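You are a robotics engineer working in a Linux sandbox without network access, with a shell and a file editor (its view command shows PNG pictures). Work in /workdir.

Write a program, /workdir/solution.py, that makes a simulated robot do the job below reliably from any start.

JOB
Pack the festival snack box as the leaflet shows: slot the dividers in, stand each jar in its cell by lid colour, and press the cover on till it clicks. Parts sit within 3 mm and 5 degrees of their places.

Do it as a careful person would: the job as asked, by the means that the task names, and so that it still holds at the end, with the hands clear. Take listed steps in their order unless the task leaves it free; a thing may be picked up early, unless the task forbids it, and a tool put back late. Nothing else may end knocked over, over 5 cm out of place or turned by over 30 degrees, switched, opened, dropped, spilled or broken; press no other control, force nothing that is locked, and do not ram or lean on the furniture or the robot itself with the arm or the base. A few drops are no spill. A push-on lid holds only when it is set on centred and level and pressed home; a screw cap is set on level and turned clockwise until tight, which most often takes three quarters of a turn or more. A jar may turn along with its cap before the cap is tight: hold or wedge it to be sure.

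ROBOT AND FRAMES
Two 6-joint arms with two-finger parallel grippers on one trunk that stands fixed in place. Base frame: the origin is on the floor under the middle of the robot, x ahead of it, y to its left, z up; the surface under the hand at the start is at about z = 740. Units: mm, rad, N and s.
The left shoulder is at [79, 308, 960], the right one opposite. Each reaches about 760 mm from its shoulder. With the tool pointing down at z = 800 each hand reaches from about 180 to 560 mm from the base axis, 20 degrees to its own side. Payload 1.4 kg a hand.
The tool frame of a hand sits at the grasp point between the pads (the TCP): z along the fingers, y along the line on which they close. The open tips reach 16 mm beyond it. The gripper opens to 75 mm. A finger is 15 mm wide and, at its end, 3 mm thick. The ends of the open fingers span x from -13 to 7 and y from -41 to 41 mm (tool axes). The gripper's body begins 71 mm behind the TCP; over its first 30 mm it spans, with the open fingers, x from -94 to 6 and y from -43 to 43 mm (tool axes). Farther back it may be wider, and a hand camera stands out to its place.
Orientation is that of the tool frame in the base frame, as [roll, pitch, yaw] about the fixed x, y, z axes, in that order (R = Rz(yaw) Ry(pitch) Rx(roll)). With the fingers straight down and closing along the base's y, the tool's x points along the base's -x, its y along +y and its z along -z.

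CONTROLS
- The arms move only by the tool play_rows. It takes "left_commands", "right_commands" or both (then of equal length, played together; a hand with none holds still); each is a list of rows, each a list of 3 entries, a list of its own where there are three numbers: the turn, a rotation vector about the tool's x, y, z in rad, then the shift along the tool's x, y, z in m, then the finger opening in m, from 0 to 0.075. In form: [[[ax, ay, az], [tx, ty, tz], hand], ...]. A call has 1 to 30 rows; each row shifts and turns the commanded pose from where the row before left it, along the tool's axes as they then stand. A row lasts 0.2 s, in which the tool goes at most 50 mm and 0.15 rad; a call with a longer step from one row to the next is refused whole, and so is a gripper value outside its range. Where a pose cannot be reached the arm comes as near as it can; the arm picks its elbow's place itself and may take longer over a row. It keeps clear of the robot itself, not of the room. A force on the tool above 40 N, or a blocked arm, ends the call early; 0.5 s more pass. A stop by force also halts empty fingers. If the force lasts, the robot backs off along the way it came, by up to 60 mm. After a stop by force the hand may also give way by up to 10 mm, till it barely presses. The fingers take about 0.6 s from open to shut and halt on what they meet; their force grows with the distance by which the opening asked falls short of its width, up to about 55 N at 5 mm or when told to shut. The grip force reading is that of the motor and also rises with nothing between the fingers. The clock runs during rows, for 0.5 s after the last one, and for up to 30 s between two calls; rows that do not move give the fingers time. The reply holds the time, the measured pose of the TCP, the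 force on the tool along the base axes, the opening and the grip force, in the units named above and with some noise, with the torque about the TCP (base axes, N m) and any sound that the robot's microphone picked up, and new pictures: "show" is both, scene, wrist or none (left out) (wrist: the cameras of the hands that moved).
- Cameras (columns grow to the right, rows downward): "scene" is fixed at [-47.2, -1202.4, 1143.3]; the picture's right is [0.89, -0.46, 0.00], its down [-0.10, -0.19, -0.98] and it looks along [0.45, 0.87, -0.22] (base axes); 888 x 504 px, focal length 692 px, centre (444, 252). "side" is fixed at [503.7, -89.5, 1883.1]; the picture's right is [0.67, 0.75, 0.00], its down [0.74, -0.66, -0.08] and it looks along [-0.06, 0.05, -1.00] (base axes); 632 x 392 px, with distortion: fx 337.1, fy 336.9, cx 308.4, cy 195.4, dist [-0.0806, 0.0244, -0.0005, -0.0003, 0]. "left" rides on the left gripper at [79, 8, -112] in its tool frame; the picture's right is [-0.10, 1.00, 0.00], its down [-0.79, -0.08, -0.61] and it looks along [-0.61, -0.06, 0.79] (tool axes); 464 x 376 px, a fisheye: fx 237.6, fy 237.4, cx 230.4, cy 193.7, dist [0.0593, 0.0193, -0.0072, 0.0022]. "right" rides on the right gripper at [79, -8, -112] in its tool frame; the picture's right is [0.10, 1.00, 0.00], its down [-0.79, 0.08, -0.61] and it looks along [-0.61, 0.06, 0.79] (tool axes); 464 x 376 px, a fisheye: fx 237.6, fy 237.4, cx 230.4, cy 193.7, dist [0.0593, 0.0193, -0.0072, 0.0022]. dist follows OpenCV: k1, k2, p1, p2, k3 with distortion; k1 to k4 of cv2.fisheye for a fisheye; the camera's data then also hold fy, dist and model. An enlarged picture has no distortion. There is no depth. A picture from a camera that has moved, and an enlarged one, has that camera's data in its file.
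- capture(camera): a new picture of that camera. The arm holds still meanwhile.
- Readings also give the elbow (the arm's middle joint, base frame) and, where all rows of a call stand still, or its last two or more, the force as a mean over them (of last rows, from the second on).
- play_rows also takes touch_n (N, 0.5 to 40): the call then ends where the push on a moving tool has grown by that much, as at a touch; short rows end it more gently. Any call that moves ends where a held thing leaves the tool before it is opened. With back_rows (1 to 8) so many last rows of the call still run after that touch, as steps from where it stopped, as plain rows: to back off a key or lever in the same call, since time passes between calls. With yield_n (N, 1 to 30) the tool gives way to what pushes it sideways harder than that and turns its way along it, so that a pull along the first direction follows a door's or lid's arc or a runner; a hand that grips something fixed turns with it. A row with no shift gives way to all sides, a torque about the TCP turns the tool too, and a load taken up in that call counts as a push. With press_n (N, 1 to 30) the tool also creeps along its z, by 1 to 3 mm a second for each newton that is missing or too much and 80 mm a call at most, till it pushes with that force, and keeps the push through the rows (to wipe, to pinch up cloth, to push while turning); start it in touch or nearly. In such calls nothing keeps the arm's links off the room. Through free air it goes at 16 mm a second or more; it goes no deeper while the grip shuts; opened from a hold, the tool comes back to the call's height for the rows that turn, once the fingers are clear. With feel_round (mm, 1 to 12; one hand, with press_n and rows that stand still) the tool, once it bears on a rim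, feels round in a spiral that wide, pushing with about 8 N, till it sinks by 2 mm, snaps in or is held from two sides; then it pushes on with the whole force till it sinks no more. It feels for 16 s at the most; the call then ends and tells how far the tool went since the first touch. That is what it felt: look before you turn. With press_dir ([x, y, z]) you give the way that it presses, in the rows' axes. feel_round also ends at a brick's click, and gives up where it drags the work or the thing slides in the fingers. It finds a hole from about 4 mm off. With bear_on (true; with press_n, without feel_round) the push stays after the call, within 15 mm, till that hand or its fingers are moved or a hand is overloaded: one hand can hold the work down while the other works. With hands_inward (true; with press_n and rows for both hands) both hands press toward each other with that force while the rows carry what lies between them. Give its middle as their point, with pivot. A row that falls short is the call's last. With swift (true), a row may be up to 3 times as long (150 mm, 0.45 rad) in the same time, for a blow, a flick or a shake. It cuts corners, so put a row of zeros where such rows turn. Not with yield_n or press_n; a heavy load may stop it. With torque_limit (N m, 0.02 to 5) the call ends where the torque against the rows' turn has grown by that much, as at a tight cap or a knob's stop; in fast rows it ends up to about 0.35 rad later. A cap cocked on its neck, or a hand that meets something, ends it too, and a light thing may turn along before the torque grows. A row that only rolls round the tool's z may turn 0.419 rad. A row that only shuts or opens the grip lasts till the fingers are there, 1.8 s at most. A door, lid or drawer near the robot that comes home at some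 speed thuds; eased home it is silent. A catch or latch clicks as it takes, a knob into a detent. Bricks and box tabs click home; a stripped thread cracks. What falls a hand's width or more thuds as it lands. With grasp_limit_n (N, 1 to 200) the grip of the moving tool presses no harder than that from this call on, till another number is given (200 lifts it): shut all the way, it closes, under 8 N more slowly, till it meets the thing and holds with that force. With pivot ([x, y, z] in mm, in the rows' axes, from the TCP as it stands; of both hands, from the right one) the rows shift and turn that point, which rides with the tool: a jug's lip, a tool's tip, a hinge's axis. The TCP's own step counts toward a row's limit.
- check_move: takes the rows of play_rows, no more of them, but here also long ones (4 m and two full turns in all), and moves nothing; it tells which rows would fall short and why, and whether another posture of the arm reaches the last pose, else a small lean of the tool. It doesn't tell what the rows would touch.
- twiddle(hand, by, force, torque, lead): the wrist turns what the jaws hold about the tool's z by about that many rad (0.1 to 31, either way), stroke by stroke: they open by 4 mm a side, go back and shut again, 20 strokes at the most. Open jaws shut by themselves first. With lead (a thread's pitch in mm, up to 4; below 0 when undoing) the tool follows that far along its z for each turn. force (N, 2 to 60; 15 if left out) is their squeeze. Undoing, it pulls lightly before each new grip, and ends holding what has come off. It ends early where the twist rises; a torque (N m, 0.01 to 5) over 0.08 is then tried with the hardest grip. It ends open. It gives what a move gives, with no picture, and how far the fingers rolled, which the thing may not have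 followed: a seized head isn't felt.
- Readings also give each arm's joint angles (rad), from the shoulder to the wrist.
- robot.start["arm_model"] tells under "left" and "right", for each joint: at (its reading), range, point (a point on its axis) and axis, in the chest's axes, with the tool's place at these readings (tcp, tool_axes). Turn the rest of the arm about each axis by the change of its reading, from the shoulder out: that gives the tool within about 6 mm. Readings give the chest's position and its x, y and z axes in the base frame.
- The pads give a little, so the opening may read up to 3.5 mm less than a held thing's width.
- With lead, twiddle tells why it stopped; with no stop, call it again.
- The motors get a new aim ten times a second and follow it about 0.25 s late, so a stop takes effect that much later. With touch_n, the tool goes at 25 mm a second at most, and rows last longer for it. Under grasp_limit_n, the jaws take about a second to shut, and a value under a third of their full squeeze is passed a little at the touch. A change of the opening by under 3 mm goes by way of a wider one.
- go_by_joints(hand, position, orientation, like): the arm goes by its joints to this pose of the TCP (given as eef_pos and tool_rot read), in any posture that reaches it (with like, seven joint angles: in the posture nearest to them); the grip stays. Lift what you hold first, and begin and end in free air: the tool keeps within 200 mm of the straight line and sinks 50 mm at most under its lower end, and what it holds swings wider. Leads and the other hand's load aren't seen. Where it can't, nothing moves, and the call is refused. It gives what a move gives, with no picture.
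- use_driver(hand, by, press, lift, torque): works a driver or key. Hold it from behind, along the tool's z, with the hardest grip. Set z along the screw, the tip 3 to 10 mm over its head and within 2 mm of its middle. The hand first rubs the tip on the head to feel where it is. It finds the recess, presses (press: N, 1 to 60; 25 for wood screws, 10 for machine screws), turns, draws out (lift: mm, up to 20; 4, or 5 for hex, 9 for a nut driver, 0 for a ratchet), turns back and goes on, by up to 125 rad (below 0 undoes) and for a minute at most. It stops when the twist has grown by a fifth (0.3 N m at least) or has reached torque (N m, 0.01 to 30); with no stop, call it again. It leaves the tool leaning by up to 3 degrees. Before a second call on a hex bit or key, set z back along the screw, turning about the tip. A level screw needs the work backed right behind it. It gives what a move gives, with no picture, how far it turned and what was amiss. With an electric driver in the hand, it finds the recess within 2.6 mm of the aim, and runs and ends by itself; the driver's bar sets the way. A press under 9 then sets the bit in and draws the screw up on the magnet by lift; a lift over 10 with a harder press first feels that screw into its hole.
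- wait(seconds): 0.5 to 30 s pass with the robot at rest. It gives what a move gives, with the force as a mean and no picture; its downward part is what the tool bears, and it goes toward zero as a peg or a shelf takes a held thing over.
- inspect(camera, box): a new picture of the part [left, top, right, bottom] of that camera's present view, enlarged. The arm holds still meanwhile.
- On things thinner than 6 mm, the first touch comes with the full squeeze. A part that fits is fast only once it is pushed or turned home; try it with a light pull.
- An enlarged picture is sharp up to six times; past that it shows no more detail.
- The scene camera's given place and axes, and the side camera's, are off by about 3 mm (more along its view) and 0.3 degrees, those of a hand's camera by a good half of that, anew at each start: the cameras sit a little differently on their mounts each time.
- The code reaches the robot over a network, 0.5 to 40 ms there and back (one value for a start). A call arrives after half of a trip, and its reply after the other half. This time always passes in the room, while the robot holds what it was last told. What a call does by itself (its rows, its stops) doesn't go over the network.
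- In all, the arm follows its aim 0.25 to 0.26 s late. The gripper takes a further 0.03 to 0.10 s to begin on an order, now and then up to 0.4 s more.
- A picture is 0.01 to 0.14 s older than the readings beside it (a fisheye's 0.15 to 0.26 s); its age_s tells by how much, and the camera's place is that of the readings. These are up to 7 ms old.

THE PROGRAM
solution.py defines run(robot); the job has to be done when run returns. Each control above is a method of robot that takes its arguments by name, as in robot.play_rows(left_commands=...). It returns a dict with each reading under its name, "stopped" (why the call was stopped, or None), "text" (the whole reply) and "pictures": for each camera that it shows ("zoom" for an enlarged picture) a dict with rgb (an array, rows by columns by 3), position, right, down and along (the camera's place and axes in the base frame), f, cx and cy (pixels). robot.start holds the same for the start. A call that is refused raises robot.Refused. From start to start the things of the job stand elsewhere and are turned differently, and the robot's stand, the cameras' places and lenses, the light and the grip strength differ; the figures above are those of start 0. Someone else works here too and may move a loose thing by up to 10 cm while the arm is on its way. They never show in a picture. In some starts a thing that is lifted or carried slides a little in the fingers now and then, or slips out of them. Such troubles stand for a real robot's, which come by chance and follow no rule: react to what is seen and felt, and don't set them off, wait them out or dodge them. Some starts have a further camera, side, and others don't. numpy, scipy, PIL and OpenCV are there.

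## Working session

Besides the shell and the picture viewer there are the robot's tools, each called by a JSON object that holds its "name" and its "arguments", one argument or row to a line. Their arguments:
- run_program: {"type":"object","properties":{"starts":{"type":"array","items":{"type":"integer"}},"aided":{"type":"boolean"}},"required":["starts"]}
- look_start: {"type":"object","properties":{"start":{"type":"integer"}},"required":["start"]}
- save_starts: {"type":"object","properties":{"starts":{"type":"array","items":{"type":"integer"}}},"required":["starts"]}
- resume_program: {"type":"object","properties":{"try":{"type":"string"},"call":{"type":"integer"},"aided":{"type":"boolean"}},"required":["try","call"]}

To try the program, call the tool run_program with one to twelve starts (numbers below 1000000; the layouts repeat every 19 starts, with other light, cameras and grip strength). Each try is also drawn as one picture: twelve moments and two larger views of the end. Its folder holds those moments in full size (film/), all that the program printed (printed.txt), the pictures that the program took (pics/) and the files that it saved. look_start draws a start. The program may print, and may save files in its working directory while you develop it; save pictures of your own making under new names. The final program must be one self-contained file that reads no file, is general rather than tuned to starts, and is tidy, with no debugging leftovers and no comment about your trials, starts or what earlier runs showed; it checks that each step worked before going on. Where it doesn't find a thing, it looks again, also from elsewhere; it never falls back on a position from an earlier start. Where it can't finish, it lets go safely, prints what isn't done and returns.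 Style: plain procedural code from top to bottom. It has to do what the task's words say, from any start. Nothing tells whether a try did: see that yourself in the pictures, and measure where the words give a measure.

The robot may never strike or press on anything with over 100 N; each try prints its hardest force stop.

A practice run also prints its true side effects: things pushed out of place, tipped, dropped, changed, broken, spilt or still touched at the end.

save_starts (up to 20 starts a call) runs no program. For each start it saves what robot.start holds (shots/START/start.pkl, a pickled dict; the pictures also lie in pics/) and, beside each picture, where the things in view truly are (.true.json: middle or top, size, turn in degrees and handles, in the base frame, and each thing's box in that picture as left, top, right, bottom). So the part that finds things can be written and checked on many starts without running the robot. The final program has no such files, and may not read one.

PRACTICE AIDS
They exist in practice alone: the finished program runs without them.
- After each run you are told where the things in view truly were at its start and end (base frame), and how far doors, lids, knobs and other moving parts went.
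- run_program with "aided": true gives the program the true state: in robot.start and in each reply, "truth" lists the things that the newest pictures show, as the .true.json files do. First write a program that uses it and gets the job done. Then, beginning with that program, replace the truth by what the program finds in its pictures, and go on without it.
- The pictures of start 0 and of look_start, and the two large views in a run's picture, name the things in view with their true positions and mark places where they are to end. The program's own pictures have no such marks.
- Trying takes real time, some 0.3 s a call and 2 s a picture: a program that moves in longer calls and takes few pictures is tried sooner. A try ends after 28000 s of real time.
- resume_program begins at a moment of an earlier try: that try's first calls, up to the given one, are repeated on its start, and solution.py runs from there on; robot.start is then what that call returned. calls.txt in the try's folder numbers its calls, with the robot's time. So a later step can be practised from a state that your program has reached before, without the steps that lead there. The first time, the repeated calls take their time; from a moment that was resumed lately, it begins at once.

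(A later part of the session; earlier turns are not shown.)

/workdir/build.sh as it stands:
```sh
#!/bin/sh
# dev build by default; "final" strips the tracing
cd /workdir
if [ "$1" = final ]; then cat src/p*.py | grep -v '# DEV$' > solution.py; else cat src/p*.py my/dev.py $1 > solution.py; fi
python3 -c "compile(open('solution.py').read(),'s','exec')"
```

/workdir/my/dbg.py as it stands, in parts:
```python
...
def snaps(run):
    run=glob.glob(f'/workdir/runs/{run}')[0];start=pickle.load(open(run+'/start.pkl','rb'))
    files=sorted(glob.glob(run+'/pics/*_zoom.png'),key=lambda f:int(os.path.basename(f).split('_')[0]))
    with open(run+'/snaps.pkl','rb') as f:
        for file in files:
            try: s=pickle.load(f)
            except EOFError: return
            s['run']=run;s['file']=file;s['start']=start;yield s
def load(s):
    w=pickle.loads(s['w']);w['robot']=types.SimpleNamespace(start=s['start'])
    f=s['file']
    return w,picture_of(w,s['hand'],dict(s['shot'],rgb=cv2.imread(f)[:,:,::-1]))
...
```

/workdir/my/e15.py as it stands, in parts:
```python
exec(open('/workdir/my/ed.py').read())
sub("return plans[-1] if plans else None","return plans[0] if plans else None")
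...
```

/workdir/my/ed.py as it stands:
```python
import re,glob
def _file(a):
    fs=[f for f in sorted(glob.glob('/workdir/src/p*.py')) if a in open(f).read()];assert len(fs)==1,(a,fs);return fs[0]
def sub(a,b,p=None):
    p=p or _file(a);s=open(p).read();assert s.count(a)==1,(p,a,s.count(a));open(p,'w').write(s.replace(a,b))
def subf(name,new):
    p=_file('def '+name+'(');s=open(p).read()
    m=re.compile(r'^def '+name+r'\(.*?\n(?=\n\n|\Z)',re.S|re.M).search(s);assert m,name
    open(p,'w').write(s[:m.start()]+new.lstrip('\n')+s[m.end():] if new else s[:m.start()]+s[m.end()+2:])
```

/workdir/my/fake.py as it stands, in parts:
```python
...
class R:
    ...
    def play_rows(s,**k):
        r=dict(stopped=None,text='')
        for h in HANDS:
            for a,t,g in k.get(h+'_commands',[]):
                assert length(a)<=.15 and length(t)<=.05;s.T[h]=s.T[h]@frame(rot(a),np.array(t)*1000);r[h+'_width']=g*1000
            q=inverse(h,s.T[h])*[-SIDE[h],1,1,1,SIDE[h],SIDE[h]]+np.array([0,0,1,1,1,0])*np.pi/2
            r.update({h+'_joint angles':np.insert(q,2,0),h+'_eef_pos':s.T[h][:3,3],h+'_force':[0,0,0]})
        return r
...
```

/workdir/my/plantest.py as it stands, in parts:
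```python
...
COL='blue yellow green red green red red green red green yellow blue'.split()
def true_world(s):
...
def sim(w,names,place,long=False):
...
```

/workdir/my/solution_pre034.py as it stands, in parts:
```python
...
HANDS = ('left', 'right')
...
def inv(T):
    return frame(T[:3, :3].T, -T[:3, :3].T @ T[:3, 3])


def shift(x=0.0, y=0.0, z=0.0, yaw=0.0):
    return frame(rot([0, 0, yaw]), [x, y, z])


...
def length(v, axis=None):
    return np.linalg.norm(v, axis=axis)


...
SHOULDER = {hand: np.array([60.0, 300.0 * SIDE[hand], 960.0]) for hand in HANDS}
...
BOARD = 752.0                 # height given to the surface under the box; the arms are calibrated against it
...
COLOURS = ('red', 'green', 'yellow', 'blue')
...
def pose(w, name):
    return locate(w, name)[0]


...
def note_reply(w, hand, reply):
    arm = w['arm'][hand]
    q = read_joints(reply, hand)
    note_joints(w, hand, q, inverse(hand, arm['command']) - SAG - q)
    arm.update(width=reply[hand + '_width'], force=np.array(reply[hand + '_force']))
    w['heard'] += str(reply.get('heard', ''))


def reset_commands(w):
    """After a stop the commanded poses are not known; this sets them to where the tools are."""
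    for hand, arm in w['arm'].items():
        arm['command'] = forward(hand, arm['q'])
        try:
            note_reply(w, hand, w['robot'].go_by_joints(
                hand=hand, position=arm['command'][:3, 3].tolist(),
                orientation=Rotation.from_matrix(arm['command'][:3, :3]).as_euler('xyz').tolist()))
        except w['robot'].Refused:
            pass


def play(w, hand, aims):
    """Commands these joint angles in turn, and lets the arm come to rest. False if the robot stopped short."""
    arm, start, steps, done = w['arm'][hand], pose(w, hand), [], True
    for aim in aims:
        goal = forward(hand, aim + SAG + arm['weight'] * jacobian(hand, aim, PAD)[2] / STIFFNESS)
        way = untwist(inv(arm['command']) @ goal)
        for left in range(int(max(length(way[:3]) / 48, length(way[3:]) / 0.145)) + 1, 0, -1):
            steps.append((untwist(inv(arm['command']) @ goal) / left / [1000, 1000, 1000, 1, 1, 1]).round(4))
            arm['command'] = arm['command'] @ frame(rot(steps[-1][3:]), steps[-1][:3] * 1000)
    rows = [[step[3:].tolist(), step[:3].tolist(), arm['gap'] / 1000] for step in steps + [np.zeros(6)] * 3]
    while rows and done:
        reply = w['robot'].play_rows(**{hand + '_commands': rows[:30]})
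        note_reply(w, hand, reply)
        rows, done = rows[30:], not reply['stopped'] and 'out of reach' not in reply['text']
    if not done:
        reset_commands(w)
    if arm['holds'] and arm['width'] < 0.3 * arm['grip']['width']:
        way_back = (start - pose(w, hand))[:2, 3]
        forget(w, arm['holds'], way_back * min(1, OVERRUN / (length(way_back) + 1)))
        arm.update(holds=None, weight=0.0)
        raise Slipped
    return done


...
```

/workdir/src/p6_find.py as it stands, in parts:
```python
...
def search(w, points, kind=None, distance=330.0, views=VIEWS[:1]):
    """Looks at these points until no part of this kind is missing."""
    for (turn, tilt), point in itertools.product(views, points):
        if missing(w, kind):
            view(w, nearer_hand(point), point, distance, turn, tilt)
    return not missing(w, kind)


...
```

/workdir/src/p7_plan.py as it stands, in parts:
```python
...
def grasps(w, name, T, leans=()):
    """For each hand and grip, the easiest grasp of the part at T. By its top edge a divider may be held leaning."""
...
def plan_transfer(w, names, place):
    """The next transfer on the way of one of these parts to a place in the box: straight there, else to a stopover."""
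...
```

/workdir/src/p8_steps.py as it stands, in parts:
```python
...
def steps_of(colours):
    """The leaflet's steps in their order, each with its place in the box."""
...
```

```bash
cd /workdir && cat > my/mc.py <<'E'
import sys;A=sys.argv[1:];__name__='x'
exec(open('/workdir/my/plantest.py').read())
C=pickle.load(open('my/cal.pkl','rb'));S=steps_of(COL)
# the calibrations that give least / most reach
def key(c,h): return c[h+' shoulder'][0,3]
pick={i for h in HANDS for f in (lambda c:key(c,h),lambda c:c[h+' joints'][3]) for i in np.argsort([f(c) for n,c in C])[[0,1,-1]]}
for s in map(int,A):
    w=true_world(s);t0=time.time();res={}
    jars=sorted([n for n in w['kind'] if w['kind'][n] in COLOURS],key=lambda n:-min(length(pose(w,n)[:3,3]-SHOULDER[h]) for h in HANDS))[:2]
    for i in pick:
        w['value'].update(C[i][1])
        for n in jars+['cover 1']:
            G=grasps(w,n,pose(w,n));res.setdefault(n.split()[0]+str(pose(w,n)[:2,3].round()),[]).append(min([g['cost'] for g in G.values()],default=99))
        for k in (0,2,4,17):
            p=plan_transfer(w,[n for n in w['kind'] if w['kind'][n]==S[k]['kind']][-1:],S[k]['place']);res.setdefault(S[k]['words'][:11],[]).append(99 if not p else p['cost']+100*(not p['put']['last']))
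    print(s,pose(w,'box')[:2,3],round(time.time()-t0),' | '.join(f'{k} {np.median(v):.0f}/{max(v):.0f}' for k,v in res.items()),flush=True)
E
(python my/mc.py 0 1 2 3 4 5 6 7 8 9 > /tmp/a.txt &  python my/mc.py 10 11 12 13 14 15 16 17 18 > /tmp/b.txt; wait); cat /tmp/a.txt /tmp/b.txt
```

```text
0 [567.   0.] 13 green[ 697. -365.] 1/2 | yellow[ 680. -200.] 1/1 | cover[580. 290.] 0/0 | far long di 10/14 | right short 4/4 | left short  1/2 | cover 2/2
1 [567. 150.] 11 red[664. -42.] 2/2 | red[ 667. -116.] 1/2 | cover[580. 440.] 0/1 | far long di 6/10 | right short 1/1 | left short  1/1 | cover 1/1
2 [567.   0.] 10 red[ 692. -274.] 1/1 | green[ 644. -352.] 1/1 | cover[580. 290.] 0/0 | far long di 10/14 | right short 4/4 | left short  1/2 | cover 2/2
3 [467.   0.] 10 red[ 583. -267.] 0/0 | yellow[ 546. -171.] 0/0 | cover[480. 290.] 0/0 | far long di 1/1 | right short 1/2 | left short  0/0 | cover 0/1
4 [467.  50.] 10 red[ 575. -260.] 0/0 | green[ 554. -386.] 0/0 | cover[480. 340.] 0/0 | far long di 1/1 | right short 1/1 | left short  0/0 | cover 0/0
5 [567. 150.] 9 yellow[688. -50.] 3/9 | red[ 693. -138.] 2/2 | cover[580. 440.] 0/1 | far long di 6/10 | right short 1/1 | left short  1/1 | cover 1/1
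6 [567.  50.] 10 yellow[ 667. -167.] 1/1 | green[ 642. -337.] 1/1 | cover[580. 340.] 0/0 | far long di 8/12 | right short 2/3 | left short  1/1 | cover 1/2
7 [517. 200.] 9 red[ 636. -132.] 1/1 | red[578. -43.] 1/1 | cover[530. 490.] 0/0 | far long di 1/1 | right short 0/0 | left short  0/0 | cover 0/1
8 [467.  50.] 10 yellow[ 535. -124.] 0/0 | green[ 534. -383.] 0/0 | cover[480. 340.] 0/0 | far long di 1/1 | right short 1/1 | left short  0/0 | cover 0/0
9 [467.  50.] 9 red[ 551. -209.] 0/0 | red[ 557. -288.] 0/0 | cover[480. 340.] 0/0 | far long di 1/1 | right short 1/1 | left short  0/0 | cover 0/0
10 [467. 150.] 13 yellow[590. -41.] 1/1 | red[ 587. -154.] 0/1 | cover[480. 440.] 0/0 | far long di 0/0 | right short 0/0 | left short  0/0 | cover 0/0
11 [517.  50.] 12 red[ 650. -162.] 1/1 | red[ 623. -253.] 1/1 | cover[530. 340.] 0/0 | far long di 2/4 | right short 1/2 | left short  0/1 | cover 1/1
12 [517.  50.] 10 yellow[ 631. -121.] 1/1 | red[ 624. -291.] 1/1 | cover[530. 340.] 0/0 | far long di 2/4 | right short 1/2 | left short  0/1 | cover 1/1
13 [467.  50.] 10 yellow[ 570. -134.] 0/1 | red[ 570. -214.] 0/0 | cover[480. 340.] 0/0 | far long di 1/1 | right short 1/1 | left short  0/0 | cover 0/0
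14 [467.  50.] 9 red[ 593. -241.] 0/1 | green[ 579. -323.] 0/0 | cover[480. 340.] 0/0 | far long di 1/1 | right short 1/1 | left short  0/0 | cover 0/0
15 [567.  50.] 9 red[ 685. -157.] 1/2 | red[ 672. -256.] 1/1 | cover[580. 340.] 0/0 | far long di 8/12 | right short 2/3 | left short  1/1 | cover 1/2
16 [567. 100.] 9 yellow[657. -65.] 1/2 | red[ 682. -209.] 1/1 | cover[580. 390.] 0/0 | far long di 7/11 | right short 2/2 | left short  1/1 | cover 1/1
17 [517.  50.] 10 red[ 630. -175.] 1/1 | green[ 615. -349.] 0/1 | cover[530. 340.] 0/0 | far long di 2/4 | right short 1/2 | left short  0/1 | cover 1/1
18 [517. 150.] 10 red[636. -89.] 1/1 | yellow[546. -66.] 0/1 | cover[530. 440.] 0/0 | far long di 1/2 | right short 0/1 | left short  0/0 | cover 0/0
```

```bash
cd /workdir && cat > my/mc2.py <<'E'
import sys;A=sys.argv[1:];__name__='x'
exec(open('/workdir/my/plantest.py').read())
C=pickle.load(open('my/cal.pkl','rb'));S=steps_of(COL)
ss=list(snaps('033_start119'));s=ss[-2];w,pic=load(s)
print(sim(w,['yellow 15'],S[15]['place'],True))
for n,c in C[int(A[0])::2]:
    w,pic=load(s);D=pose(w,'box')@inv(shift(567,150,BOARD))
    w['value'].update({k:D@v if 'shoulder' in k else v for k,v in c.items()});t0=time.time()
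    print(n,sim(w,['yellow 15'],S[15]['place'])[0],round(time.time()-t0),end=' | ',flush=True)
E
(python my/mc2.py 0 > /tmp/a.txt &  python my/mc2.py 1 > /tmp/b.txt; wait); cat /tmp/a.txt; echo; tail -1 /tmp/b.txt; python - <<'E'
import re,glob
# things found somewhere else right at a take
for f in sorted(glob.glob('/workdir/runs/0[23][0-9]_*/trace.txt')):
    L=open(f).read().splitlines()
    for i,l in enumerate(L):
        if '== TAKE' in l:
            for j in range(i+1,min(i+9,len(L))):
                if 'gap' in L[j]: break
                if 'TAKE -> False' in L[j]:
                    k=next((x for x in L[j:] if '== TAKE' in x),None)
                    if k and k.split()[3:5]==l.split()[3:5]:
                        a,b=[[float(v) for v in re.search(r'\[(.*?)\]',x)[1].split()] for x in (l,k)]
                        if abs(a[0]-b[0])+abs(a[1]-b[1])>20: print(f.split('/')[3],l.split()[3],a[:2],b[:2],end=' | ')
                    break
E
```

```text
(' r6.4[h30/t54/l0/e-47 h77/t54/l0/e-24 x0 to[-58. -29.   4.]]', 'yellow 15')
38  r7.7 0 | 41  r7.6 0 | 49  r7.7 0 | 59  r6.1 0 | 63  r8.2 0 | 65  r5.3 0 | 67  r5.8 0 | 70  r7.9 0 | 73  r8.0 0 | 76  r7.7 0 | 79  r7.4 0 | 81  r5.9 0 | 83  r5.1 0 | 87  r7.8 0 | 92  r7.6 0 | 107  r7.5 0 | 109  r5.2 0 | 111  r7.6 0 | 113  r7.6 0 | 115  r7.8 0 | 119  r6.4 0 | 
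39  r7.7 0 | 42  r5.3 0 | 56  r7.6 0 | 62  r6.0 0 | 64  r5.1 0 | 66  r5.4 0 | 69  r7.5 0 | 72  r5.3 0 | 74  r5.3 0 | 77  r7.7 0 | 80  r5.4 0 | 82  r8.2 0 | 86  r5.7 0 | 91  r5.3 0 | 94  r7.5 0 | 108  r8.0 0 | 110  r5.2 0 | 112  r6.0 0 | 114  r7.7 0 | 117  r5.8 0 | 121  r5.2 0 | 025_start24 long [359.0, 222.0] [391.0, 179.0] | 027_start24 long [472.0, 532.0] [515.0, 610.0] | 029_start56 yellow [371.0, -164.0] [417.0, -128.0] | 030_start66 red [350.0, -321.0] [344.0, -263.0] | 030_start67 red [360.0, -10.0] [300.0, -41.0] | 031_start77 short [403.0, 367.0] [398.0, 482.0] | 031_start79 blue [405.0, -253.0] [432.0, -175.0] | 031_start83 blue [491.0, -59.0] [440.0, 2.0] | 031_start94 yellow [369.0, -167.0] [333.0, -145.0] | 033_start107 long [405.0, 200.0] [388.0, 168.0] | 033_start108 long [402.0, 97.0] [521.0, 207.0] | 033_start112 yellow [528.0, -117.0] [582.0, -112.0] | 033_start113 cover [543.0, 430.0] [525.0, 394.0] | 033_start121 long [383.0, 128.0] [365.0, 123.0] | 033_start121 short [394.0, 465.0] [407.0, 481.0] | 033_start121 short [435.0, 539.0] [457.0, 532.0] | 033_start121 red [368.0, 15.0] [347.0, 76.0] | 033_start121 red [520.0, 173.0] [514.0, 218.0] | 
```

```bash
cd /workdir && cat > /tmp/e.py <<'E'
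exec(open('/workdir/my/ed.py').read())
sub("""        reply = w['robot'].play_rows(**{hand + '_commands': rows[:30]})
        note_reply(w, hand, reply)
        rows, done = rows[30:], not reply['stopped'] and 'out of reach' not in reply['text']
""","""        done = False
        with contextlib.suppress(w['robot'].Refused):
            reply = w['robot'].play_rows(**{hand + '_commands': rows[:30]})
            note_reply(w, hand, reply)
            rows, done = rows[30:], not reply['stopped'] and 'out of reach' not in reply['text']
""")
sub("""        try:
            note_reply(w, hand, w['robot'].go_by_joints(
                hand=hand, position=arm['command'][:3, 3].tolist(),
                orientation=Rotation.from_matrix(arm['command'][:3, :3]).as_euler('xyz').tolist()))
        except w['robot'].Refused:
            pass
""","""        with contextlib.suppress(w['robot'].Refused):
            note_reply(w, hand, w['robot'].go_by_joints(
                hand=hand, position=arm['command'][:3, 3].tolist(),
                orientation=Rotation.from_matrix(arm['command'][:3, :3]).as_euler('xyz').tolist()))
""")
E
python /tmp/e.py; ./build.sh
```

```text
(no output)
```

{"name": "run_program", "arguments": {
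  "starts": [122,123,124,125,126,127,128,129,130,133,138,157]
}}

```text
start 122: the program ran to its end; ended at 977 s after 388 calls; force stops 0; side effects: none; picture: runs/034_start122/film.png
truly, at the start (base frame, mm): long divider middle [292.0, 50.0, 766.0], turned -90.0 degrees; long divider middle [330.0, 50.0, 766.0], turned -90.0 degrees; short divider middle [282.0, 330.0, 766.0], turned -90.0 degrees; short divider middle [317.0, 330.0, 766.0], turned -90.0 degrees; short divider middle [352.0, 330.0, 766.0], turned -90.0 degrees; boondi jar middle [412.0, -275.0, 778.0], turned -90.0 degrees; laddu jar middle [535.0, -124.0, 778.0], turned 39.0 degrees; murukku jar middle [322.0, -200.0, 778.0], turned -90.0 degrees; chegodi jar middle [515.0, -289.0, 778.0], turned -163.0 degrees; murukku jar middle [412.0, -125.0, 778.0], turned -90.0 degrees; chegodi jar middle [298.0, -369.0, 778.0], turned -105.0 degrees; chegodi jar middle [485.0, -214.0, 778.0], turned -5.0 degrees; murukku jar middle [383.0, -344.0, 778.0], turned -98.0 degrees; chegodi jar middle [322.0, -125.0, 778.0], turned -90.0 degrees; murukku jar middle [534.0, -383.0, 778.0], turned -90.0 degrees; laddu jar middle [276.0, -287.0, 778.0], turned 65.0 degrees
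truly, at the end (base frame, mm): long divider middle [496.0, 50.0, 770.0], turned -90.0 degrees; long divider middle [438.0, 50.0, 770.0], turned -90.0 degrees; short divider middle [467.0, -8.0, 770.0], turned 180.0 degrees; short divider middle [467.0, 50.0, 770.0], turned 180.0 degrees; short divider middle [467.0, 108.0, 770.0], turned 180.0 degrees; boondi jar middle [410.0, -36.0, 782.0], turned -45.0 degrees; laddu jar middle [525.0, 79.0, 782.0], turned 68.0 degrees; murukku jar middle [467.0, 137.0, 782.0], turned -90.0 degrees; chegodi jar middle [467.0, 22.0, 782.0], turned -118.0 degrees; murukku jar middle [468.0, -37.0, 782.0], turned 0.0 degrees; chegodi jar middle [467.0, 79.0, 782.0], turned -45.0 degrees; chegodi jar middle [409.0, 138.0, 782.0], turned 25.0 degrees; murukku jar middle [409.0, 79.0, 782.0], turned -69.0 degrees; chegodi jar middle [526.0, -37.0, 782.0], turned -75.0 degrees; murukku jar middle [524.0, 22.0, 782.0], turned -45.0 degrees; laddu jar middle [410.0, 22.0, 782.0], turned 35.0 degrees
The box is packed and its cover has clicked.

start 123: the program ran to its end; ended at 1039 s after 416 calls; force stops 0; side effects: none; picture: runs/034_start123/film.png
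truly, at the start (base frame, mm): long divider middle [292.0, 50.0, 766.0], turned -90.0 degrees; long divider middle [330.0, 50.0, 766.0], turned -90.0 degrees; short divider middle [282.0, 330.0, 766.0], turned -90.0 degrees; short divider middle [317.0, 330.0, 766.0], turned -90.0 degrees; short divider middle [352.0, 330.0, 766.0], turned -90.0 degrees; boondi jar middle [412.0, -275.0, 778.0], turned -90.0 degrees; laddu jar middle [502.0, -125.0, 778.0], turned -90.0 degrees; murukku jar middle [303.0, -204.0, 778.0], turned -3.0 degrees; chegodi jar middle [557.0, -288.0, 778.0], turned 66.0 degrees; murukku jar middle [397.0, -121.0, 778.0], turned 101.0 degrees; chegodi jar middle [346.0, -324.0, 778.0], turned -14.0 degrees; chegodi jar middle [551.0, -209.0, 778.0], turned -145.0 degrees; murukku jar middle [412.0, -350.0, 778.0], turned -90.0 degrees; chegodi jar middle [322.0, -125.0, 778.0], turned -90.0 degrees; murukku jar middle [477.0, -358.0, 778.0], turned -68.0 degrees; laddu jar middle [264.0, -284.0, 778.0], turned 84.0 degrees
truly, at the end (base frame, mm): long divider middle [496.0, 50.0, 770.0], turned -90.0 degrees; long divider middle [438.0, 50.0, 770.0], turned -90.0 degrees; short divider middle [467.0, -8.0, 770.0], turned 180.0 degrees; short divider middle [467.0, 51.0, 770.0], turned 180.0 degrees; short divider middle [467.0, 108.0, 770.0], turned 180.0 degrees; boondi jar middle [409.0, -35.0, 782.0], turned -45.0 degrees; laddu jar middle [525.0, 80.0, 782.0], turned -60.0 degrees; murukku jar middle [408.0, 80.0, 782.0], turned -27.0 degrees; chegodi jar middle [466.0, 79.0, 782.0], turned 111.0 degrees; murukku jar middle [526.0, 20.0, 782.0], turned 101.0 degrees; chegodi jar middle [408.0, 138.0, 782.0], turned 1.0 degrees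; chegodi jar middle [466.0, 20.0, 782.0], turned -114.0 degrees; murukku jar middle [467.0, -37.0, 782.0], turned 46.0 degrees; chegodi jar middle [526.0, -37.0, 782.0], turned -75.0 degrees; murukku jar middle [467.0, 138.0, 782.0], turned -53.0 degrees; laddu jar middle [409.0, 22.0, 782.0], turned 54.0 degrees
The box is packed and its cover has clicked.

start 124: the program ran to its end; ended at 898 s after 370 calls; force stops 0; side effects: none; picture: runs/034_start124/film.png
truly, at the start (base frame, mm): long divider middle [292.0, 150.0, 766.0], turned -90.0 degrees; long divider middle [330.0, 150.0, 766.0], turned -90.0 degrees; short divider middle [282.0, 430.0, 766.0], turned -90.0 degrees; short divider middle [317.0, 430.0, 766.0], turned -90.0 degrees; short divider middle [352.0, 430.0, 766.0], turned -90.0 degrees; boondi jar middle [412.0, -175.0, 778.0], turned -90.0 degrees; laddu jar middle [590.0, -41.0, 778.0], turned 54.0 degrees; murukku jar middle [322.0, -100.0, 778.0], turned -90.0 degrees; chegodi jar middle [587.0, -154.0, 778.0], turned -117.0 degrees; murukku jar middle [412.0, -25.0, 778.0], turned -90.0 degrees; chegodi jar middle [334.0, -287.0, 778.0], turned -34.0 degrees; chegodi jar middle [497.0, -59.0, 778.0], turned 174.0 degrees; murukku jar middle [412.0, -250.0, 778.0], turned -90.0 degrees; chegodi jar middle [348.0, -14.0, 778.0], turned -171.0 degrees; murukku jar middle [490.0, -226.0, 778.0], turned -17.0 degrees; laddu jar middle [347.0, -183.0, 778.0], turned -167.0 degrees
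truly, at the end (base frame, mm): long divider middle [496.0, 151.0, 770.0], turned -90.0 degrees; long divider middle [438.0, 151.0, 770.0], turned -90.0 degrees; short divider middle [467.0, 92.0, 770.0], turned -180.0 degrees; short divider middle [467.0, 150.0, 770.0], turned -180.0 degrees; short divider middle [467.0, 208.0, 770.0], turned -180.0 degrees; boondi jar middle [409.0, 63.0, 782.0], turned -60.0 degrees; laddu jar middle [410.0, 122.0, 782.0], turned 53.0 degrees; murukku jar middle [467.0, 237.0, 782.0], turned 14.0 degrees; chegodi jar middle [467.0, 123.0, 782.0], turned -88.0 degrees; murukku jar middle [525.0, 122.0, 782.0], turned -91.0 degrees; chegodi jar middle [409.0, 236.0, 782.0], turned 71.0 degrees; chegodi jar middle [468.0, 180.0, 782.0], turned 174.0 degrees; murukku jar middle [468.0, 62.0, 782.0], turned -31.0 degrees; chegodi jar middle [525.0, 64.0, 782.0], turned -172.0 degrees; murukku jar middle [409.0, 179.0, 782.0], turned 57.0 degrees; laddu jar middle [526.0, 179.0, 782.0], turned -152.0 degrees
The box is packed and its cover has clicked.

start 125: the program ran to its end; ended at 1037 s after 414 calls; force stops 0; side effects: none; picture: runs/034_start125/film.png
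truly, at the start (base frame, mm): long divider middle [342.0, 50.0, 766.0], turned -90.0 degrees; long divider middle [380.0, 50.0, 766.0], turned -90.0 degrees; short divider middle [332.0, 330.0, 766.0], turned -90.0 degrees; short divider middle [367.0, 330.0, 766.0], turned -90.0 degrees; short divider middle [402.0, 330.0, 766.0], turned -90.0 degrees; boondi jar middle [462.0, -275.0, 778.0], turned -90.0 degrees; laddu jar middle [540.0, -115.0, 778.0], turned 117.0 degrees; murukku jar middle [372.0, -200.0, 778.0], turned -90.0 degrees; chegodi jar middle [623.0, -253.0, 778.0], turned 36.0 degrees; murukku jar middle [462.0, -125.0, 778.0], turned -90.0 degrees; chegodi jar middle [372.0, -350.0, 778.0], turned -90.0 degrees; chegodi jar middle [650.0, -162.0, 778.0], turned 39.0 degrees; murukku jar middle [452.0, -366.0, 778.0], turned 57.0 degrees; chegodi jar middle [372.0, -125.0, 778.0], turned -90.0 degrees; murukku jar middle [618.0, -376.0, 778.0], turned 13.0 degrees; laddu jar middle [380.0, -266.0, 778.0], turned -2.0 degrees
truly, at the end (base frame, mm): long divider middle [546.0, 50.0, 770.0], turned -90.0 degrees; long divider middle [488.0, 50.0, 770.0], turned -90.0 degrees; short divider middle [517.0, 50.0, 770.0], turned 180.0 degrees; short divider middle [517.0, 108.0, 770.0], turned 180.0 degrees; short divider middle [517.0, -8.0, 770.0], turned 180.0 degrees; boondi jar middle [459.0, -37.0, 782.0], turned -135.0 degrees; laddu jar middle [576.0, 79.0, 782.0], turned 177.0 degrees; murukku jar middle [518.0, 136.0, 782.0], turned -90.0 degrees; chegodi jar middle [576.0, -36.0, 782.0], turned 81.0 degrees; murukku jar middle [576.0, 22.0, 782.0], turned -90.0 degrees; chegodi jar middle [518.0, 22.0, 782.0], turned 0.0 degrees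; chegodi jar middle [459.0, 139.0, 782.0], turned 70.0 degrees; murukku jar middle [518.0, -38.0, 782.0], turned 132.0 degrees; chegodi jar middle [516.0, 79.0, 782.0], turned -90.0 degrees; murukku jar middle [459.0, 80.0, 782.0], turned 59.0 degrees; laddu jar middle [460.0, 21.0, 782.0], turned 29.0 degrees
The box is packed and its cover has clicked.

start 126: the program ran to its end; ended at 1595 s after 536 calls; force stops 0; side effects: none; picture: runs/034_start126/film.png
truly, at the start (base frame, mm): long divider middle [342.0, 50.0, 766.0], turned -90.0 degrees; long divider middle [380.0, 50.0, 766.0], turned -90.0 degrees; short divider middle [332.0, 330.0, 766.0], turned -90.0 degrees; short divider middle [367.0, 330.0, 766.0], turned -90.0 degrees; short divider middle [402.0, 330.0, 766.0], turned -90.0 degrees; boondi jar middle [462.0, -275.0, 778.0], turned -90.0 degrees; laddu jar middle [631.0, -121.0, 778.0], turned -120.0 degrees; murukku jar middle [382.0, -191.0, 778.0], turned 62.0 degrees; chegodi jar middle [624.0, -291.0, 778.0], turned 38.0 degrees; murukku jar middle [462.0, -125.0, 778.0], turned -90.0 degrees; chegodi jar middle [327.0, -353.0, 778.0], turned 101.0 degrees; chegodi jar middle [594.0, -192.0, 778.0], turned 22.0 degrees; murukku jar middle [473.0, -339.0, 778.0], turned 82.0 degrees; chegodi jar middle [372.0, -125.0, 778.0], turned -90.0 degrees; murukku jar middle [598.0, -370.0, 778.0], turned 159.0 degrees; laddu jar middle [404.0, -300.0, 778.0], turned -96.0 degrees
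truly, at the end (base frame, mm): long divider middle [545.0, 50.0, 770.0], turned -90.0 degrees; long divider middle [487.0, 50.0, 770.0], turned -90.0 degrees; short divider middle [516.0, -8.0, 770.0], turned 180.0 degrees; short divider middle [516.0, 50.0, 770.0], turned 180.0 degrees; short divider middle [516.0, 108.0, 770.0], turned 180.0 degrees; boondi jar middle [458.0, -37.0, 782.0], turned 15.0 degrees; laddu jar middle [576.0, 79.0, 782.0], turned -135.0 degrees; murukku jar middle [517.0, 136.0, 782.0], turned 62.0 degrees; chegodi jar middle [457.0, 137.0, 782.0], turned 84.0 degrees; murukku jar middle [574.0, 18.0, 782.0], turned -90.0 degrees; chegodi jar middle [517.0, 20.0, 782.0], turned 177.0 degrees; chegodi jar middle [574.0, -38.0, 782.0], turned 52.0 degrees; murukku jar middle [517.0, -38.0, 782.0], turned 142.0 degrees; chegodi jar middle [516.0, 79.0, 782.0], turned -75.0 degrees; murukku jar middle [458.0, 79.0, 782.0], turned -156.0 degrees; laddu jar middle [458.0, 20.0, 782.0], turned -66.0 degrees
Not done: cover.

start 127: the program ran to its end; ended at 1213 s after 472 calls; force stops 0; side effects: none; picture: runs/034_start127/film.png
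truly, at the start (base frame, mm): long divider middle [292.0, 50.0, 766.0], turned -90.0 degrees; long divider middle [330.0, 50.0, 766.0], turned -90.0 degrees; short divider middle [282.0, 330.0, 766.0], turned -90.0 degrees; short divider middle [317.0, 330.0, 766.0], turned -90.0 degrees; short divider middle [352.0, 330.0, 766.0], turned -90.0 degrees; boondi jar middle [412.0, -275.0, 778.0], turned -90.0 degrees; laddu jar middle [570.0, -134.0, 778.0], turned -28.0 degrees; murukku jar middle [322.0, -200.0, 778.0], turned -90.0 degrees; chegodi jar middle [557.0, -294.0, 778.0], turned 21.0 degrees; murukku jar middle [451.0, -118.0, 778.0], turned -177.0 degrees; chegodi jar middle [271.0, -382.0, 778.0], turned -16.0 degrees; chegodi jar middle [570.0, -214.0, 778.0], turned 70.0 degrees; murukku jar middle [421.0, -353.0, 778.0], turned 80.0 degrees; chegodi jar middle [322.0, -125.0, 778.0], turned -90.0 degrees; murukku jar middle [485.0, -347.0, 778.0], turned -10.0 degrees; laddu jar middle [342.0, -302.0, 778.0], turned 53.0 degrees
truly, at the end (base frame, mm): long divider middle [497.0, 50.0, 770.0], turned -90.0 degrees; long divider middle [439.0, 50.0, 770.0], turned -90.0 degrees; short divider middle [467.0, -7.0, 770.0], turned -180.0 degrees; short divider middle [468.0, 50.0, 770.0], turned -180.0 degrees; short divider middle [467.0, 108.0, 770.0], turned 180.0 degrees; boondi jar middle [526.0, 139.0, 782.0], turned -105.0 degrees; laddu jar middle [526.0, 80.0, 782.0], turned -13.0 degrees; murukku jar middle [467.0, 138.0, 782.0], turned -91.0 degrees; chegodi jar middle [410.0, 139.0, 782.0], turned 65.0 degrees; murukku jar middle [526.0, 22.0, 782.0], turned -162.0 degrees; chegodi jar middle [467.0, 21.0, 782.0], turned 59.0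 degrees; chegodi jar middle [468.0, 81.0, 782.0], turned 114.0 degrees; murukku jar middle [409.0, 80.0, 782.0], turned 125.0 degrees; chegodi jar middle [525.0, -37.0, 782.0], turned -76.0 degrees; murukku jar middle [468.0, -37.0, 782.0], turned 110.0 degrees; laddu jar middle [411.0, 21.0, 782.0], turned 22.0 degrees
The box is packed and its cover has clicked.

start 128: the program ran to its end; ended at 1044 s after 417 calls; force stops 0; side effects: none; picture: runs/034_start128/film.png
truly, at the start (base frame, mm): long divider middle [292.0, 50.0, 766.0], turned -90.0 degrees; long divider middle [330.0, 50.0, 766.0], turned -90.0 degrees; short divider middle [282.0, 330.0, 766.0], turned -90.0 degrees; short divider middle [317.0, 330.0, 766.0], turned -90.0 degrees; short divider middle [352.0, 330.0, 766.0], turned -90.0 degrees; boondi jar middle [430.0, -260.0, 778.0], turned -101.0 degrees; laddu jar middle [542.0, -136.0, 778.0], turned -15.0 degrees; murukku jar middle [322.0, -200.0, 778.0], turned -90.0 degrees; chegodi jar middle [502.0, -275.0, 778.0], turned -90.0 degrees; murukku jar middle [412.0, -125.0, 778.0], turned -90.0 degrees; chegodi jar middle [333.0, -385.0, 778.0], turned 143.0 degrees; chegodi jar middle [593.0, -241.0, 778.0], turned -143.0 degrees; murukku jar middle [432.0, -371.0, 778.0], turned 135.0 degrees; chegodi jar middle [322.0, -125.0, 778.0], turned -90.0 degrees; murukku jar middle [579.0, -323.0, 778.0], turned -14.0 degrees; laddu jar middle [288.0, -300.0, 778.0], turned 124.0 degrees
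truly, at the end (base frame, mm): long divider middle [496.0, 50.0, 770.0], turned -90.0 degrees; long divider middle [438.0, 50.0, 770.0], turned -90.0 degrees; short divider middle [467.0, -8.0, 770.0], turned -180.0 degrees; short divider middle [467.0, 50.0, 770.0], turned 180.0 degrees; short divider middle [467.0, 109.0, 770.0], turned -180.0 degrees; boondi jar middle [410.0, -36.0, 782.0], turned -56.0 degrees; laddu jar middle [524.0, 79.0, 782.0], turned 16.0 degrees; murukku jar middle [467.0, 138.0, 782.0], turned -89.0 degrees; chegodi jar middle [408.0, 138.0, 782.0], turned -45.0 degrees; murukku jar middle [467.0, -37.0, 782.0], turned 0.0 degrees; chegodi jar middle [467.0, 21.0, 782.0], turned -157.0 degrees; chegodi jar middle [467.0, 80.0, 782.0], turned -113.0 degrees; murukku jar middle [409.0, 80.0, 782.0], turned 161.0 degrees; chegodi jar middle [525.0, -37.0, 782.0], turned -75.0 degrees; murukku jar middle [526.0, 22.0, 782.0], turned 31.0 degrees; laddu jar middle [409.0, 22.0, 782.0], turned 93.0 degrees
The box is packed and its cover has clicked.

start 129: the program ran to its end; ended at 1585 s after 551 calls; force stops 0; side effects: none; picture: runs/034_start129/film.png
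truly, at the start (base frame, mm): long divider middle [392.0, 50.0, 766.0], turned -90.0 degrees; long divider middle [430.0, 50.0, 766.0], turned -90.0 degrees; short divider middle [382.0, 330.0, 766.0], turned -90.0 degrees; short divider middle [417.0, 330.0, 766.0], turned -90.0 degrees; short divider middle [452.0, 330.0, 766.0], turned -90.0 degrees; boondi jar middle [539.0, -284.0, 778.0], turned 111.0 degrees; laddu jar middle [602.0, -125.0, 778.0], turned -90.0 degrees; murukku jar middle [422.0, -200.0, 778.0], turned -90.0 degrees; chegodi jar middle [672.0, -256.0, 778.0], turned 149.0 degrees; murukku jar middle [512.0, -125.0, 778.0], turned -90.0 degrees; chegodi jar middle [390.0, -341.0, 778.0], turned -122.0 degrees; chegodi jar middle [685.0, -157.0, 778.0], turned -4.0 degrees; murukku jar middle [512.0, -350.0, 778.0], turned -90.0 degrees; chegodi jar middle [422.0, -125.0, 778.0], turned -90.0 degrees; murukku jar middle [643.0, -352.0, 778.0], turned 27.0 degrees; laddu jar middle [405.0, -270.0, 778.0], turned 103.0 degrees
truly, at the end (base frame, mm): long divider middle [596.0, 50.0, 770.0], turned -90.0 degrees; long divider middle [538.0, 50.0, 770.0], turned -90.0 degrees; short divider middle [567.0, 108.0, 770.0], turned -180.0 degrees; short divider middle [567.0, 50.0, 770.0], turned -180.0 degrees; short divider middle [567.0, -8.0, 770.0], turned 180.0 degrees; boondi jar middle [509.0, -37.0, 782.0], turned 133.0 degrees; laddu jar middle [509.0, 21.0, 782.0], turned -74.0 degrees; murukku jar middle [566.0, 136.0, 782.0], turned -75.0 degrees; chegodi jar middle [624.0, -38.0, 782.0], turned -166.0 degrees; murukku jar middle [567.0, -37.0, 782.0], turned -75.0 degrees; chegodi jar middle [567.0, 20.0, 782.0], turned -137.0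 degrees; chegodi jar middle [508.0, 136.0, 782.0], turned 40.0 degrees; murukku jar middle [510.0, 79.0, 782.0], turned -15.0 degrees; chegodi jar middle [567.0, 79.0, 782.0], turned -90.0 degrees; murukku jar middle [625.0, 21.0, 782.0], turned 87.0 degrees; laddu jar middle [625.0, 79.0, 782.0], turned -167.0 degrees
Not done: cover.

start 130: the program ran to its end; ended at 1280 s after 506 calls; force stops 0; side effects: none; picture: runs/034_start130/film.png
truly, at the start (base frame, mm): long divider middle [392.0, 100.0, 766.0], turned -90.0 degrees; long divider middle [430.0, 100.0, 766.0], turned -90.0 degrees; short divider middle [382.0, 380.0, 766.0], turned -90.0 degrees; short divider middle [417.0, 380.0, 766.0], turned -90.0 degrees; short divider middle [452.0, 380.0, 766.0], turned -90.0 degrees; boondi jar middle [512.0, -225.0, 778.0], turned -90.0 degrees; laddu jar middle [657.0, -65.0, 778.0], turned 85.0 degrees; murukku jar middle [422.0, -150.0, 778.0], turned -90.0 degrees; chegodi jar middle [682.0, -209.0, 778.0], turned 55.0 degrees; murukku jar middle [512.0, -75.0, 778.0], turned -90.0 degrees; chegodi jar middle [392.0, -330.0, 778.0], turned 166.0 degrees; chegodi jar middle [602.0, -150.0, 778.0], turned -90.0 degrees; murukku jar middle [505.0, -288.0, 778.0], turned -105.0 degrees; chegodi jar middle [422.0, -75.0, 778.0], turned -90.0 degrees; murukku jar middle [640.0, -297.0, 778.0], turned 74.0 degrees; laddu jar middle [437.0, -247.0, 778.0], turned -13.0 degrees
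truly, at the end (base frame, mm): long divider middle [597.0, 100.0, 770.0], turned -90.0 degrees; long divider middle [539.0, 100.0, 770.0], turned -90.0 degrees; short divider middle [568.0, 42.0, 770.0], turned 180.0 degrees; short divider middle [567.0, 100.0, 770.0], turned 180.0 degrees; short divider middle [568.0, 158.0, 770.0], turned 180.0 degrees; boondi jar middle [509.0, 13.0, 782.0], turned -61.0 degrees; laddu jar middle [510.0, 71.0, 782.0], turned 99.0 degrees; murukku jar middle [625.0, 70.0, 782.0], turned -76.0 degrees; chegodi jar middle [626.0, 13.0, 782.0], turned 114.0 degrees; murukku jar middle [511.0, 128.0, 782.0], turned -3.0 degrees; chegodi jar middle [567.0, 71.0, 782.0], turned -106.0 degrees; chegodi jar middle [568.0, 129.0, 782.0], turned -1.0 degrees; murukku jar middle [568.0, 13.0, 782.0], turned -17.0 degrees; chegodi jar middle [509.0, 186.0, 782.0], turned -2.0 degrees; murukku jar middle [569.0, 187.0, 782.0], turned 59.0 degrees; laddu jar middle [627.0, 129.0, 782.0], turned 75.0 degrees
The box is packed and its cover has clicked.

start 133: the program ran to its end; ended at 1191 s after 488 calls; force stops 0; side effects: none; picture: runs/034_start133/film.png
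truly, at the start (base frame, mm): long divider middle [392.0, 0.0, 766.0], turned -90.0 degrees; long divider middle [430.0, 0.0, 766.0], turned -90.0 degrees; short divider middle [382.0, 280.0, 766.0], turned -90.0 degrees; short divider middle [417.0, 280.0, 766.0], turned -90.0 degrees; short divider middle [452.0, 280.0, 766.0], turned -90.0 degrees; boondi jar middle [512.0, -325.0, 778.0], turned -90.0 degrees; laddu jar middle [680.0, -200.0, 778.0], turned 146.0 degrees; murukku jar middle [422.0, -250.0, 778.0], turned -90.0 degrees; chegodi jar middle [602.0, -325.0, 778.0], turned -90.0 degrees; murukku jar middle [512.0, -175.0, 778.0], turned -90.0 degrees; chegodi jar middle [447.0, -407.0, 778.0], turned 117.0 degrees; chegodi jar middle [670.0, -281.0, 778.0], turned -43.0 degrees; murukku jar middle [539.0, -391.0, 778.0], turned 131.0 degrees; chegodi jar middle [422.0, -175.0, 778.0], turned -90.0 degrees; murukku jar middle [697.0, -365.0, 778.0], turned 57.0 degrees; laddu jar middle [422.0, -325.0, 778.0], turned -90.0 degrees
truly, at the end (base frame, mm): long divider middle [539.0, -1.0, 770.0], turned -90.0 degrees; long divider middle [597.0, 0.0, 770.0], turned -90.0 degrees; short divider middle [568.0, 58.0, 770.0], turned -180.0 degrees; short divider middle [568.0, 0.0, 770.0], turned -180.0 degrees; short divider middle [568.0, -58.0, 770.0], turned -180.0 degrees; boondi jar middle [626.0, 87.0, 782.0], turned -106.0 degrees; laddu jar middle [628.0, 28.0, 782.0], turned 146.0 degrees; murukku jar middle [569.0, -88.0, 782.0], turned -45.0 degrees; chegodi jar middle [626.0, -88.0, 782.0], turned -45.0 degrees; murukku jar middle [569.0, 87.0, 782.0], turned -105.0 degrees; chegodi jar middle [568.0, -29.0, 782.0], turned -153.0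 degrees; chegodi jar middle [569.0, 30.0, 782.0], turned -13.0 degrees; murukku jar middle [626.0, -30.0, 782.0], turned 130.0 degrees; chegodi jar middle [511.0, 86.0, 782.0], turned -16.0 degrees; murukku jar middle [512.0, 28.0, 782.0], turned 161.0 degrees; laddu jar middle [510.0, -30.0, 782.0], turned -60.0 degrees
The box is packed and its cover has clicked.

start 138: the program ran to its end; ended at 1120 s after 461 calls; force stops 0; side effects: none; picture: runs/034_start138/film.png
truly, at the start (base frame, mm): long divider middle [392.0, 150.0, 766.0], turned -90.0 degrees; long divider middle [430.0, 150.0, 766.0], turned -90.0 degrees; short divider middle [382.0, 430.0, 766.0], turned -90.0 degrees; short divider middle [417.0, 430.0, 766.0], turned -90.0 degrees; short divider middle [452.0, 430.0, 766.0], turned -90.0 degrees; boondi jar middle [512.0, -175.0, 778.0], turned -90.0 degrees; laddu jar middle [688.0, -50.0, 778.0], turned -77.0 degrees; murukku jar middle [422.0, -100.0, 778.0], turned -90.0 degrees; chegodi jar middle [602.0, -175.0, 778.0], turned -90.0 degrees; murukku jar middle [531.0, -31.0, 778.0], turned 10.0 degrees; chegodi jar middle [409.0, -267.0, 778.0], turned -162.0 degrees; chegodi jar middle [693.0, -138.0, 778.0], turned -102.0 degrees; murukku jar middle [512.0, -250.0, 778.0], turned -90.0 degrees; chegodi jar middle [422.0, -25.0, 778.0], turned -90.0 degrees; murukku jar middle [624.0, -269.0, 778.0], turned -167.0 degrees; laddu jar middle [445.0, -163.0, 778.0], turned 176.0 degrees
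truly, at the end (base frame, mm): long divider middle [596.0, 150.0, 770.0], turned -90.0 degrees; long divider middle [538.0, 150.0, 770.0], turned -90.0 degrees; short divider middle [567.0, 92.0, 770.0], turned 180.0 degrees; short divider middle [567.0, 150.0, 770.0], turned 180.0 degrees; short divider middle [567.0, 208.0, 770.0], turned 180.0 degrees; boondi jar middle [510.0, 63.0, 782.0], turned -58.0 degrees; laddu jar middle [508.0, 120.0, 782.0], turned -29.0 degrees; murukku jar middle [626.0, 121.0, 782.0], turned -88.0 degrees; chegodi jar middle [511.0, 237.0, 782.0], turned 17.0 degrees; murukku jar middle [568.0, 236.0, 782.0], turned -19.0 degrees; chegodi jar middle [569.0, 179.0, 782.0], turned -70.0 degrees; chegodi jar middle [566.0, 121.0, 782.0], turned -85.0 degrees; murukku jar middle [510.0, 180.0, 782.0], turned 2.0 degrees; chegodi jar middle [627.0, 63.0, 782.0], turned -118.0 degrees; murukku jar middle [568.0, 63.0, 782.0], turned -105.0 degrees; laddu jar middle [627.0, 179.0, 782.0], turned -106.0 degrees
The box is packed and its cover has clicked.

start 157: the program ran to its end; ended at 1154 s after 481 calls; force stops 0; side effects: none; picture: runs/034_start157/film.png
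truly, at the start (base frame, mm): long divider middle [392.0, 150.0, 766.0], turned -90.0 degrees; long divider middle [430.0, 150.0, 766.0], turned -90.0 degrees; short divider middle [382.0, 430.0, 766.0], turned -90.0 degrees; short divider middle [417.0, 430.0, 766.0], turned -90.0 degrees; short divider middle [452.0, 430.0, 766.0], turned -90.0 degrees; boondi jar middle [512.0, -175.0, 778.0], turned -90.0 degrees; laddu jar middle [688.0, -50.0, 778.0], turned -77.0 degrees; murukku jar middle [422.0, -100.0, 778.0], turned -90.0 degrees; chegodi jar middle [602.0, -175.0, 778.0], turned -90.0 degrees; murukku jar middle [531.0, -31.0, 778.0], turned 10.0 degrees; chegodi jar middle [409.0, -267.0, 778.0], turned -163.0 degrees; chegodi jar middle [693.0, -138.0, 778.0], turned -102.0 degrees; murukku jar middle [512.0, -250.0, 778.0], turned -90.0 degrees; chegodi jar middle [422.0, -25.0, 778.0], turned -90.0 degrees; murukku jar middle [624.0, -269.0, 778.0], turned -167.0 degrees; laddu jar middle [445.0, -163.0, 778.0], turned 176.0 degrees
truly, at the end (base frame, mm): long divider middle [596.0, 150.0, 770.0], turned -90.0 degrees; long divider middle [538.0, 150.0, 770.0], turned -90.0 degrees; short divider middle [568.0, 92.0, 770.0], turned -180.0 degrees; short divider middle [567.0, 150.0, 770.0], turned -180.0 degrees; short divider middle [568.0, 208.0, 770.0], turned -180.0 degrees; boondi jar middle [509.0, 63.0, 782.0], turned -58.0 degrees; laddu jar middle [510.0, 121.0, 782.0], turned -59.0 degrees; murukku jar middle [568.0, 238.0, 782.0], turned -76.0 degrees; chegodi jar middle [510.0, 237.0, 782.0], turned -88.0 degrees; murukku jar middle [626.0, 121.0, 782.0], turned -3.0 degrees; chegodi jar middle [568.0, 180.0, 782.0], turned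 -70.0 degrees; chegodi jar middle [566.0, 121.0, 782.0], turned -85.0 degrees; murukku jar middle [510.0, 178.0, 782.0], turned 3.0 degrees; chegodi jar middle [625.0, 63.0, 782.0], turned -118.0 degrees; murukku jar middle [569.0, 63.0, 782.0], turned -108.0 degrees; laddu jar middle [625.0, 179.0, 782.0], turned -107.0 degrees
The box is packed and its cover has clicked.
```

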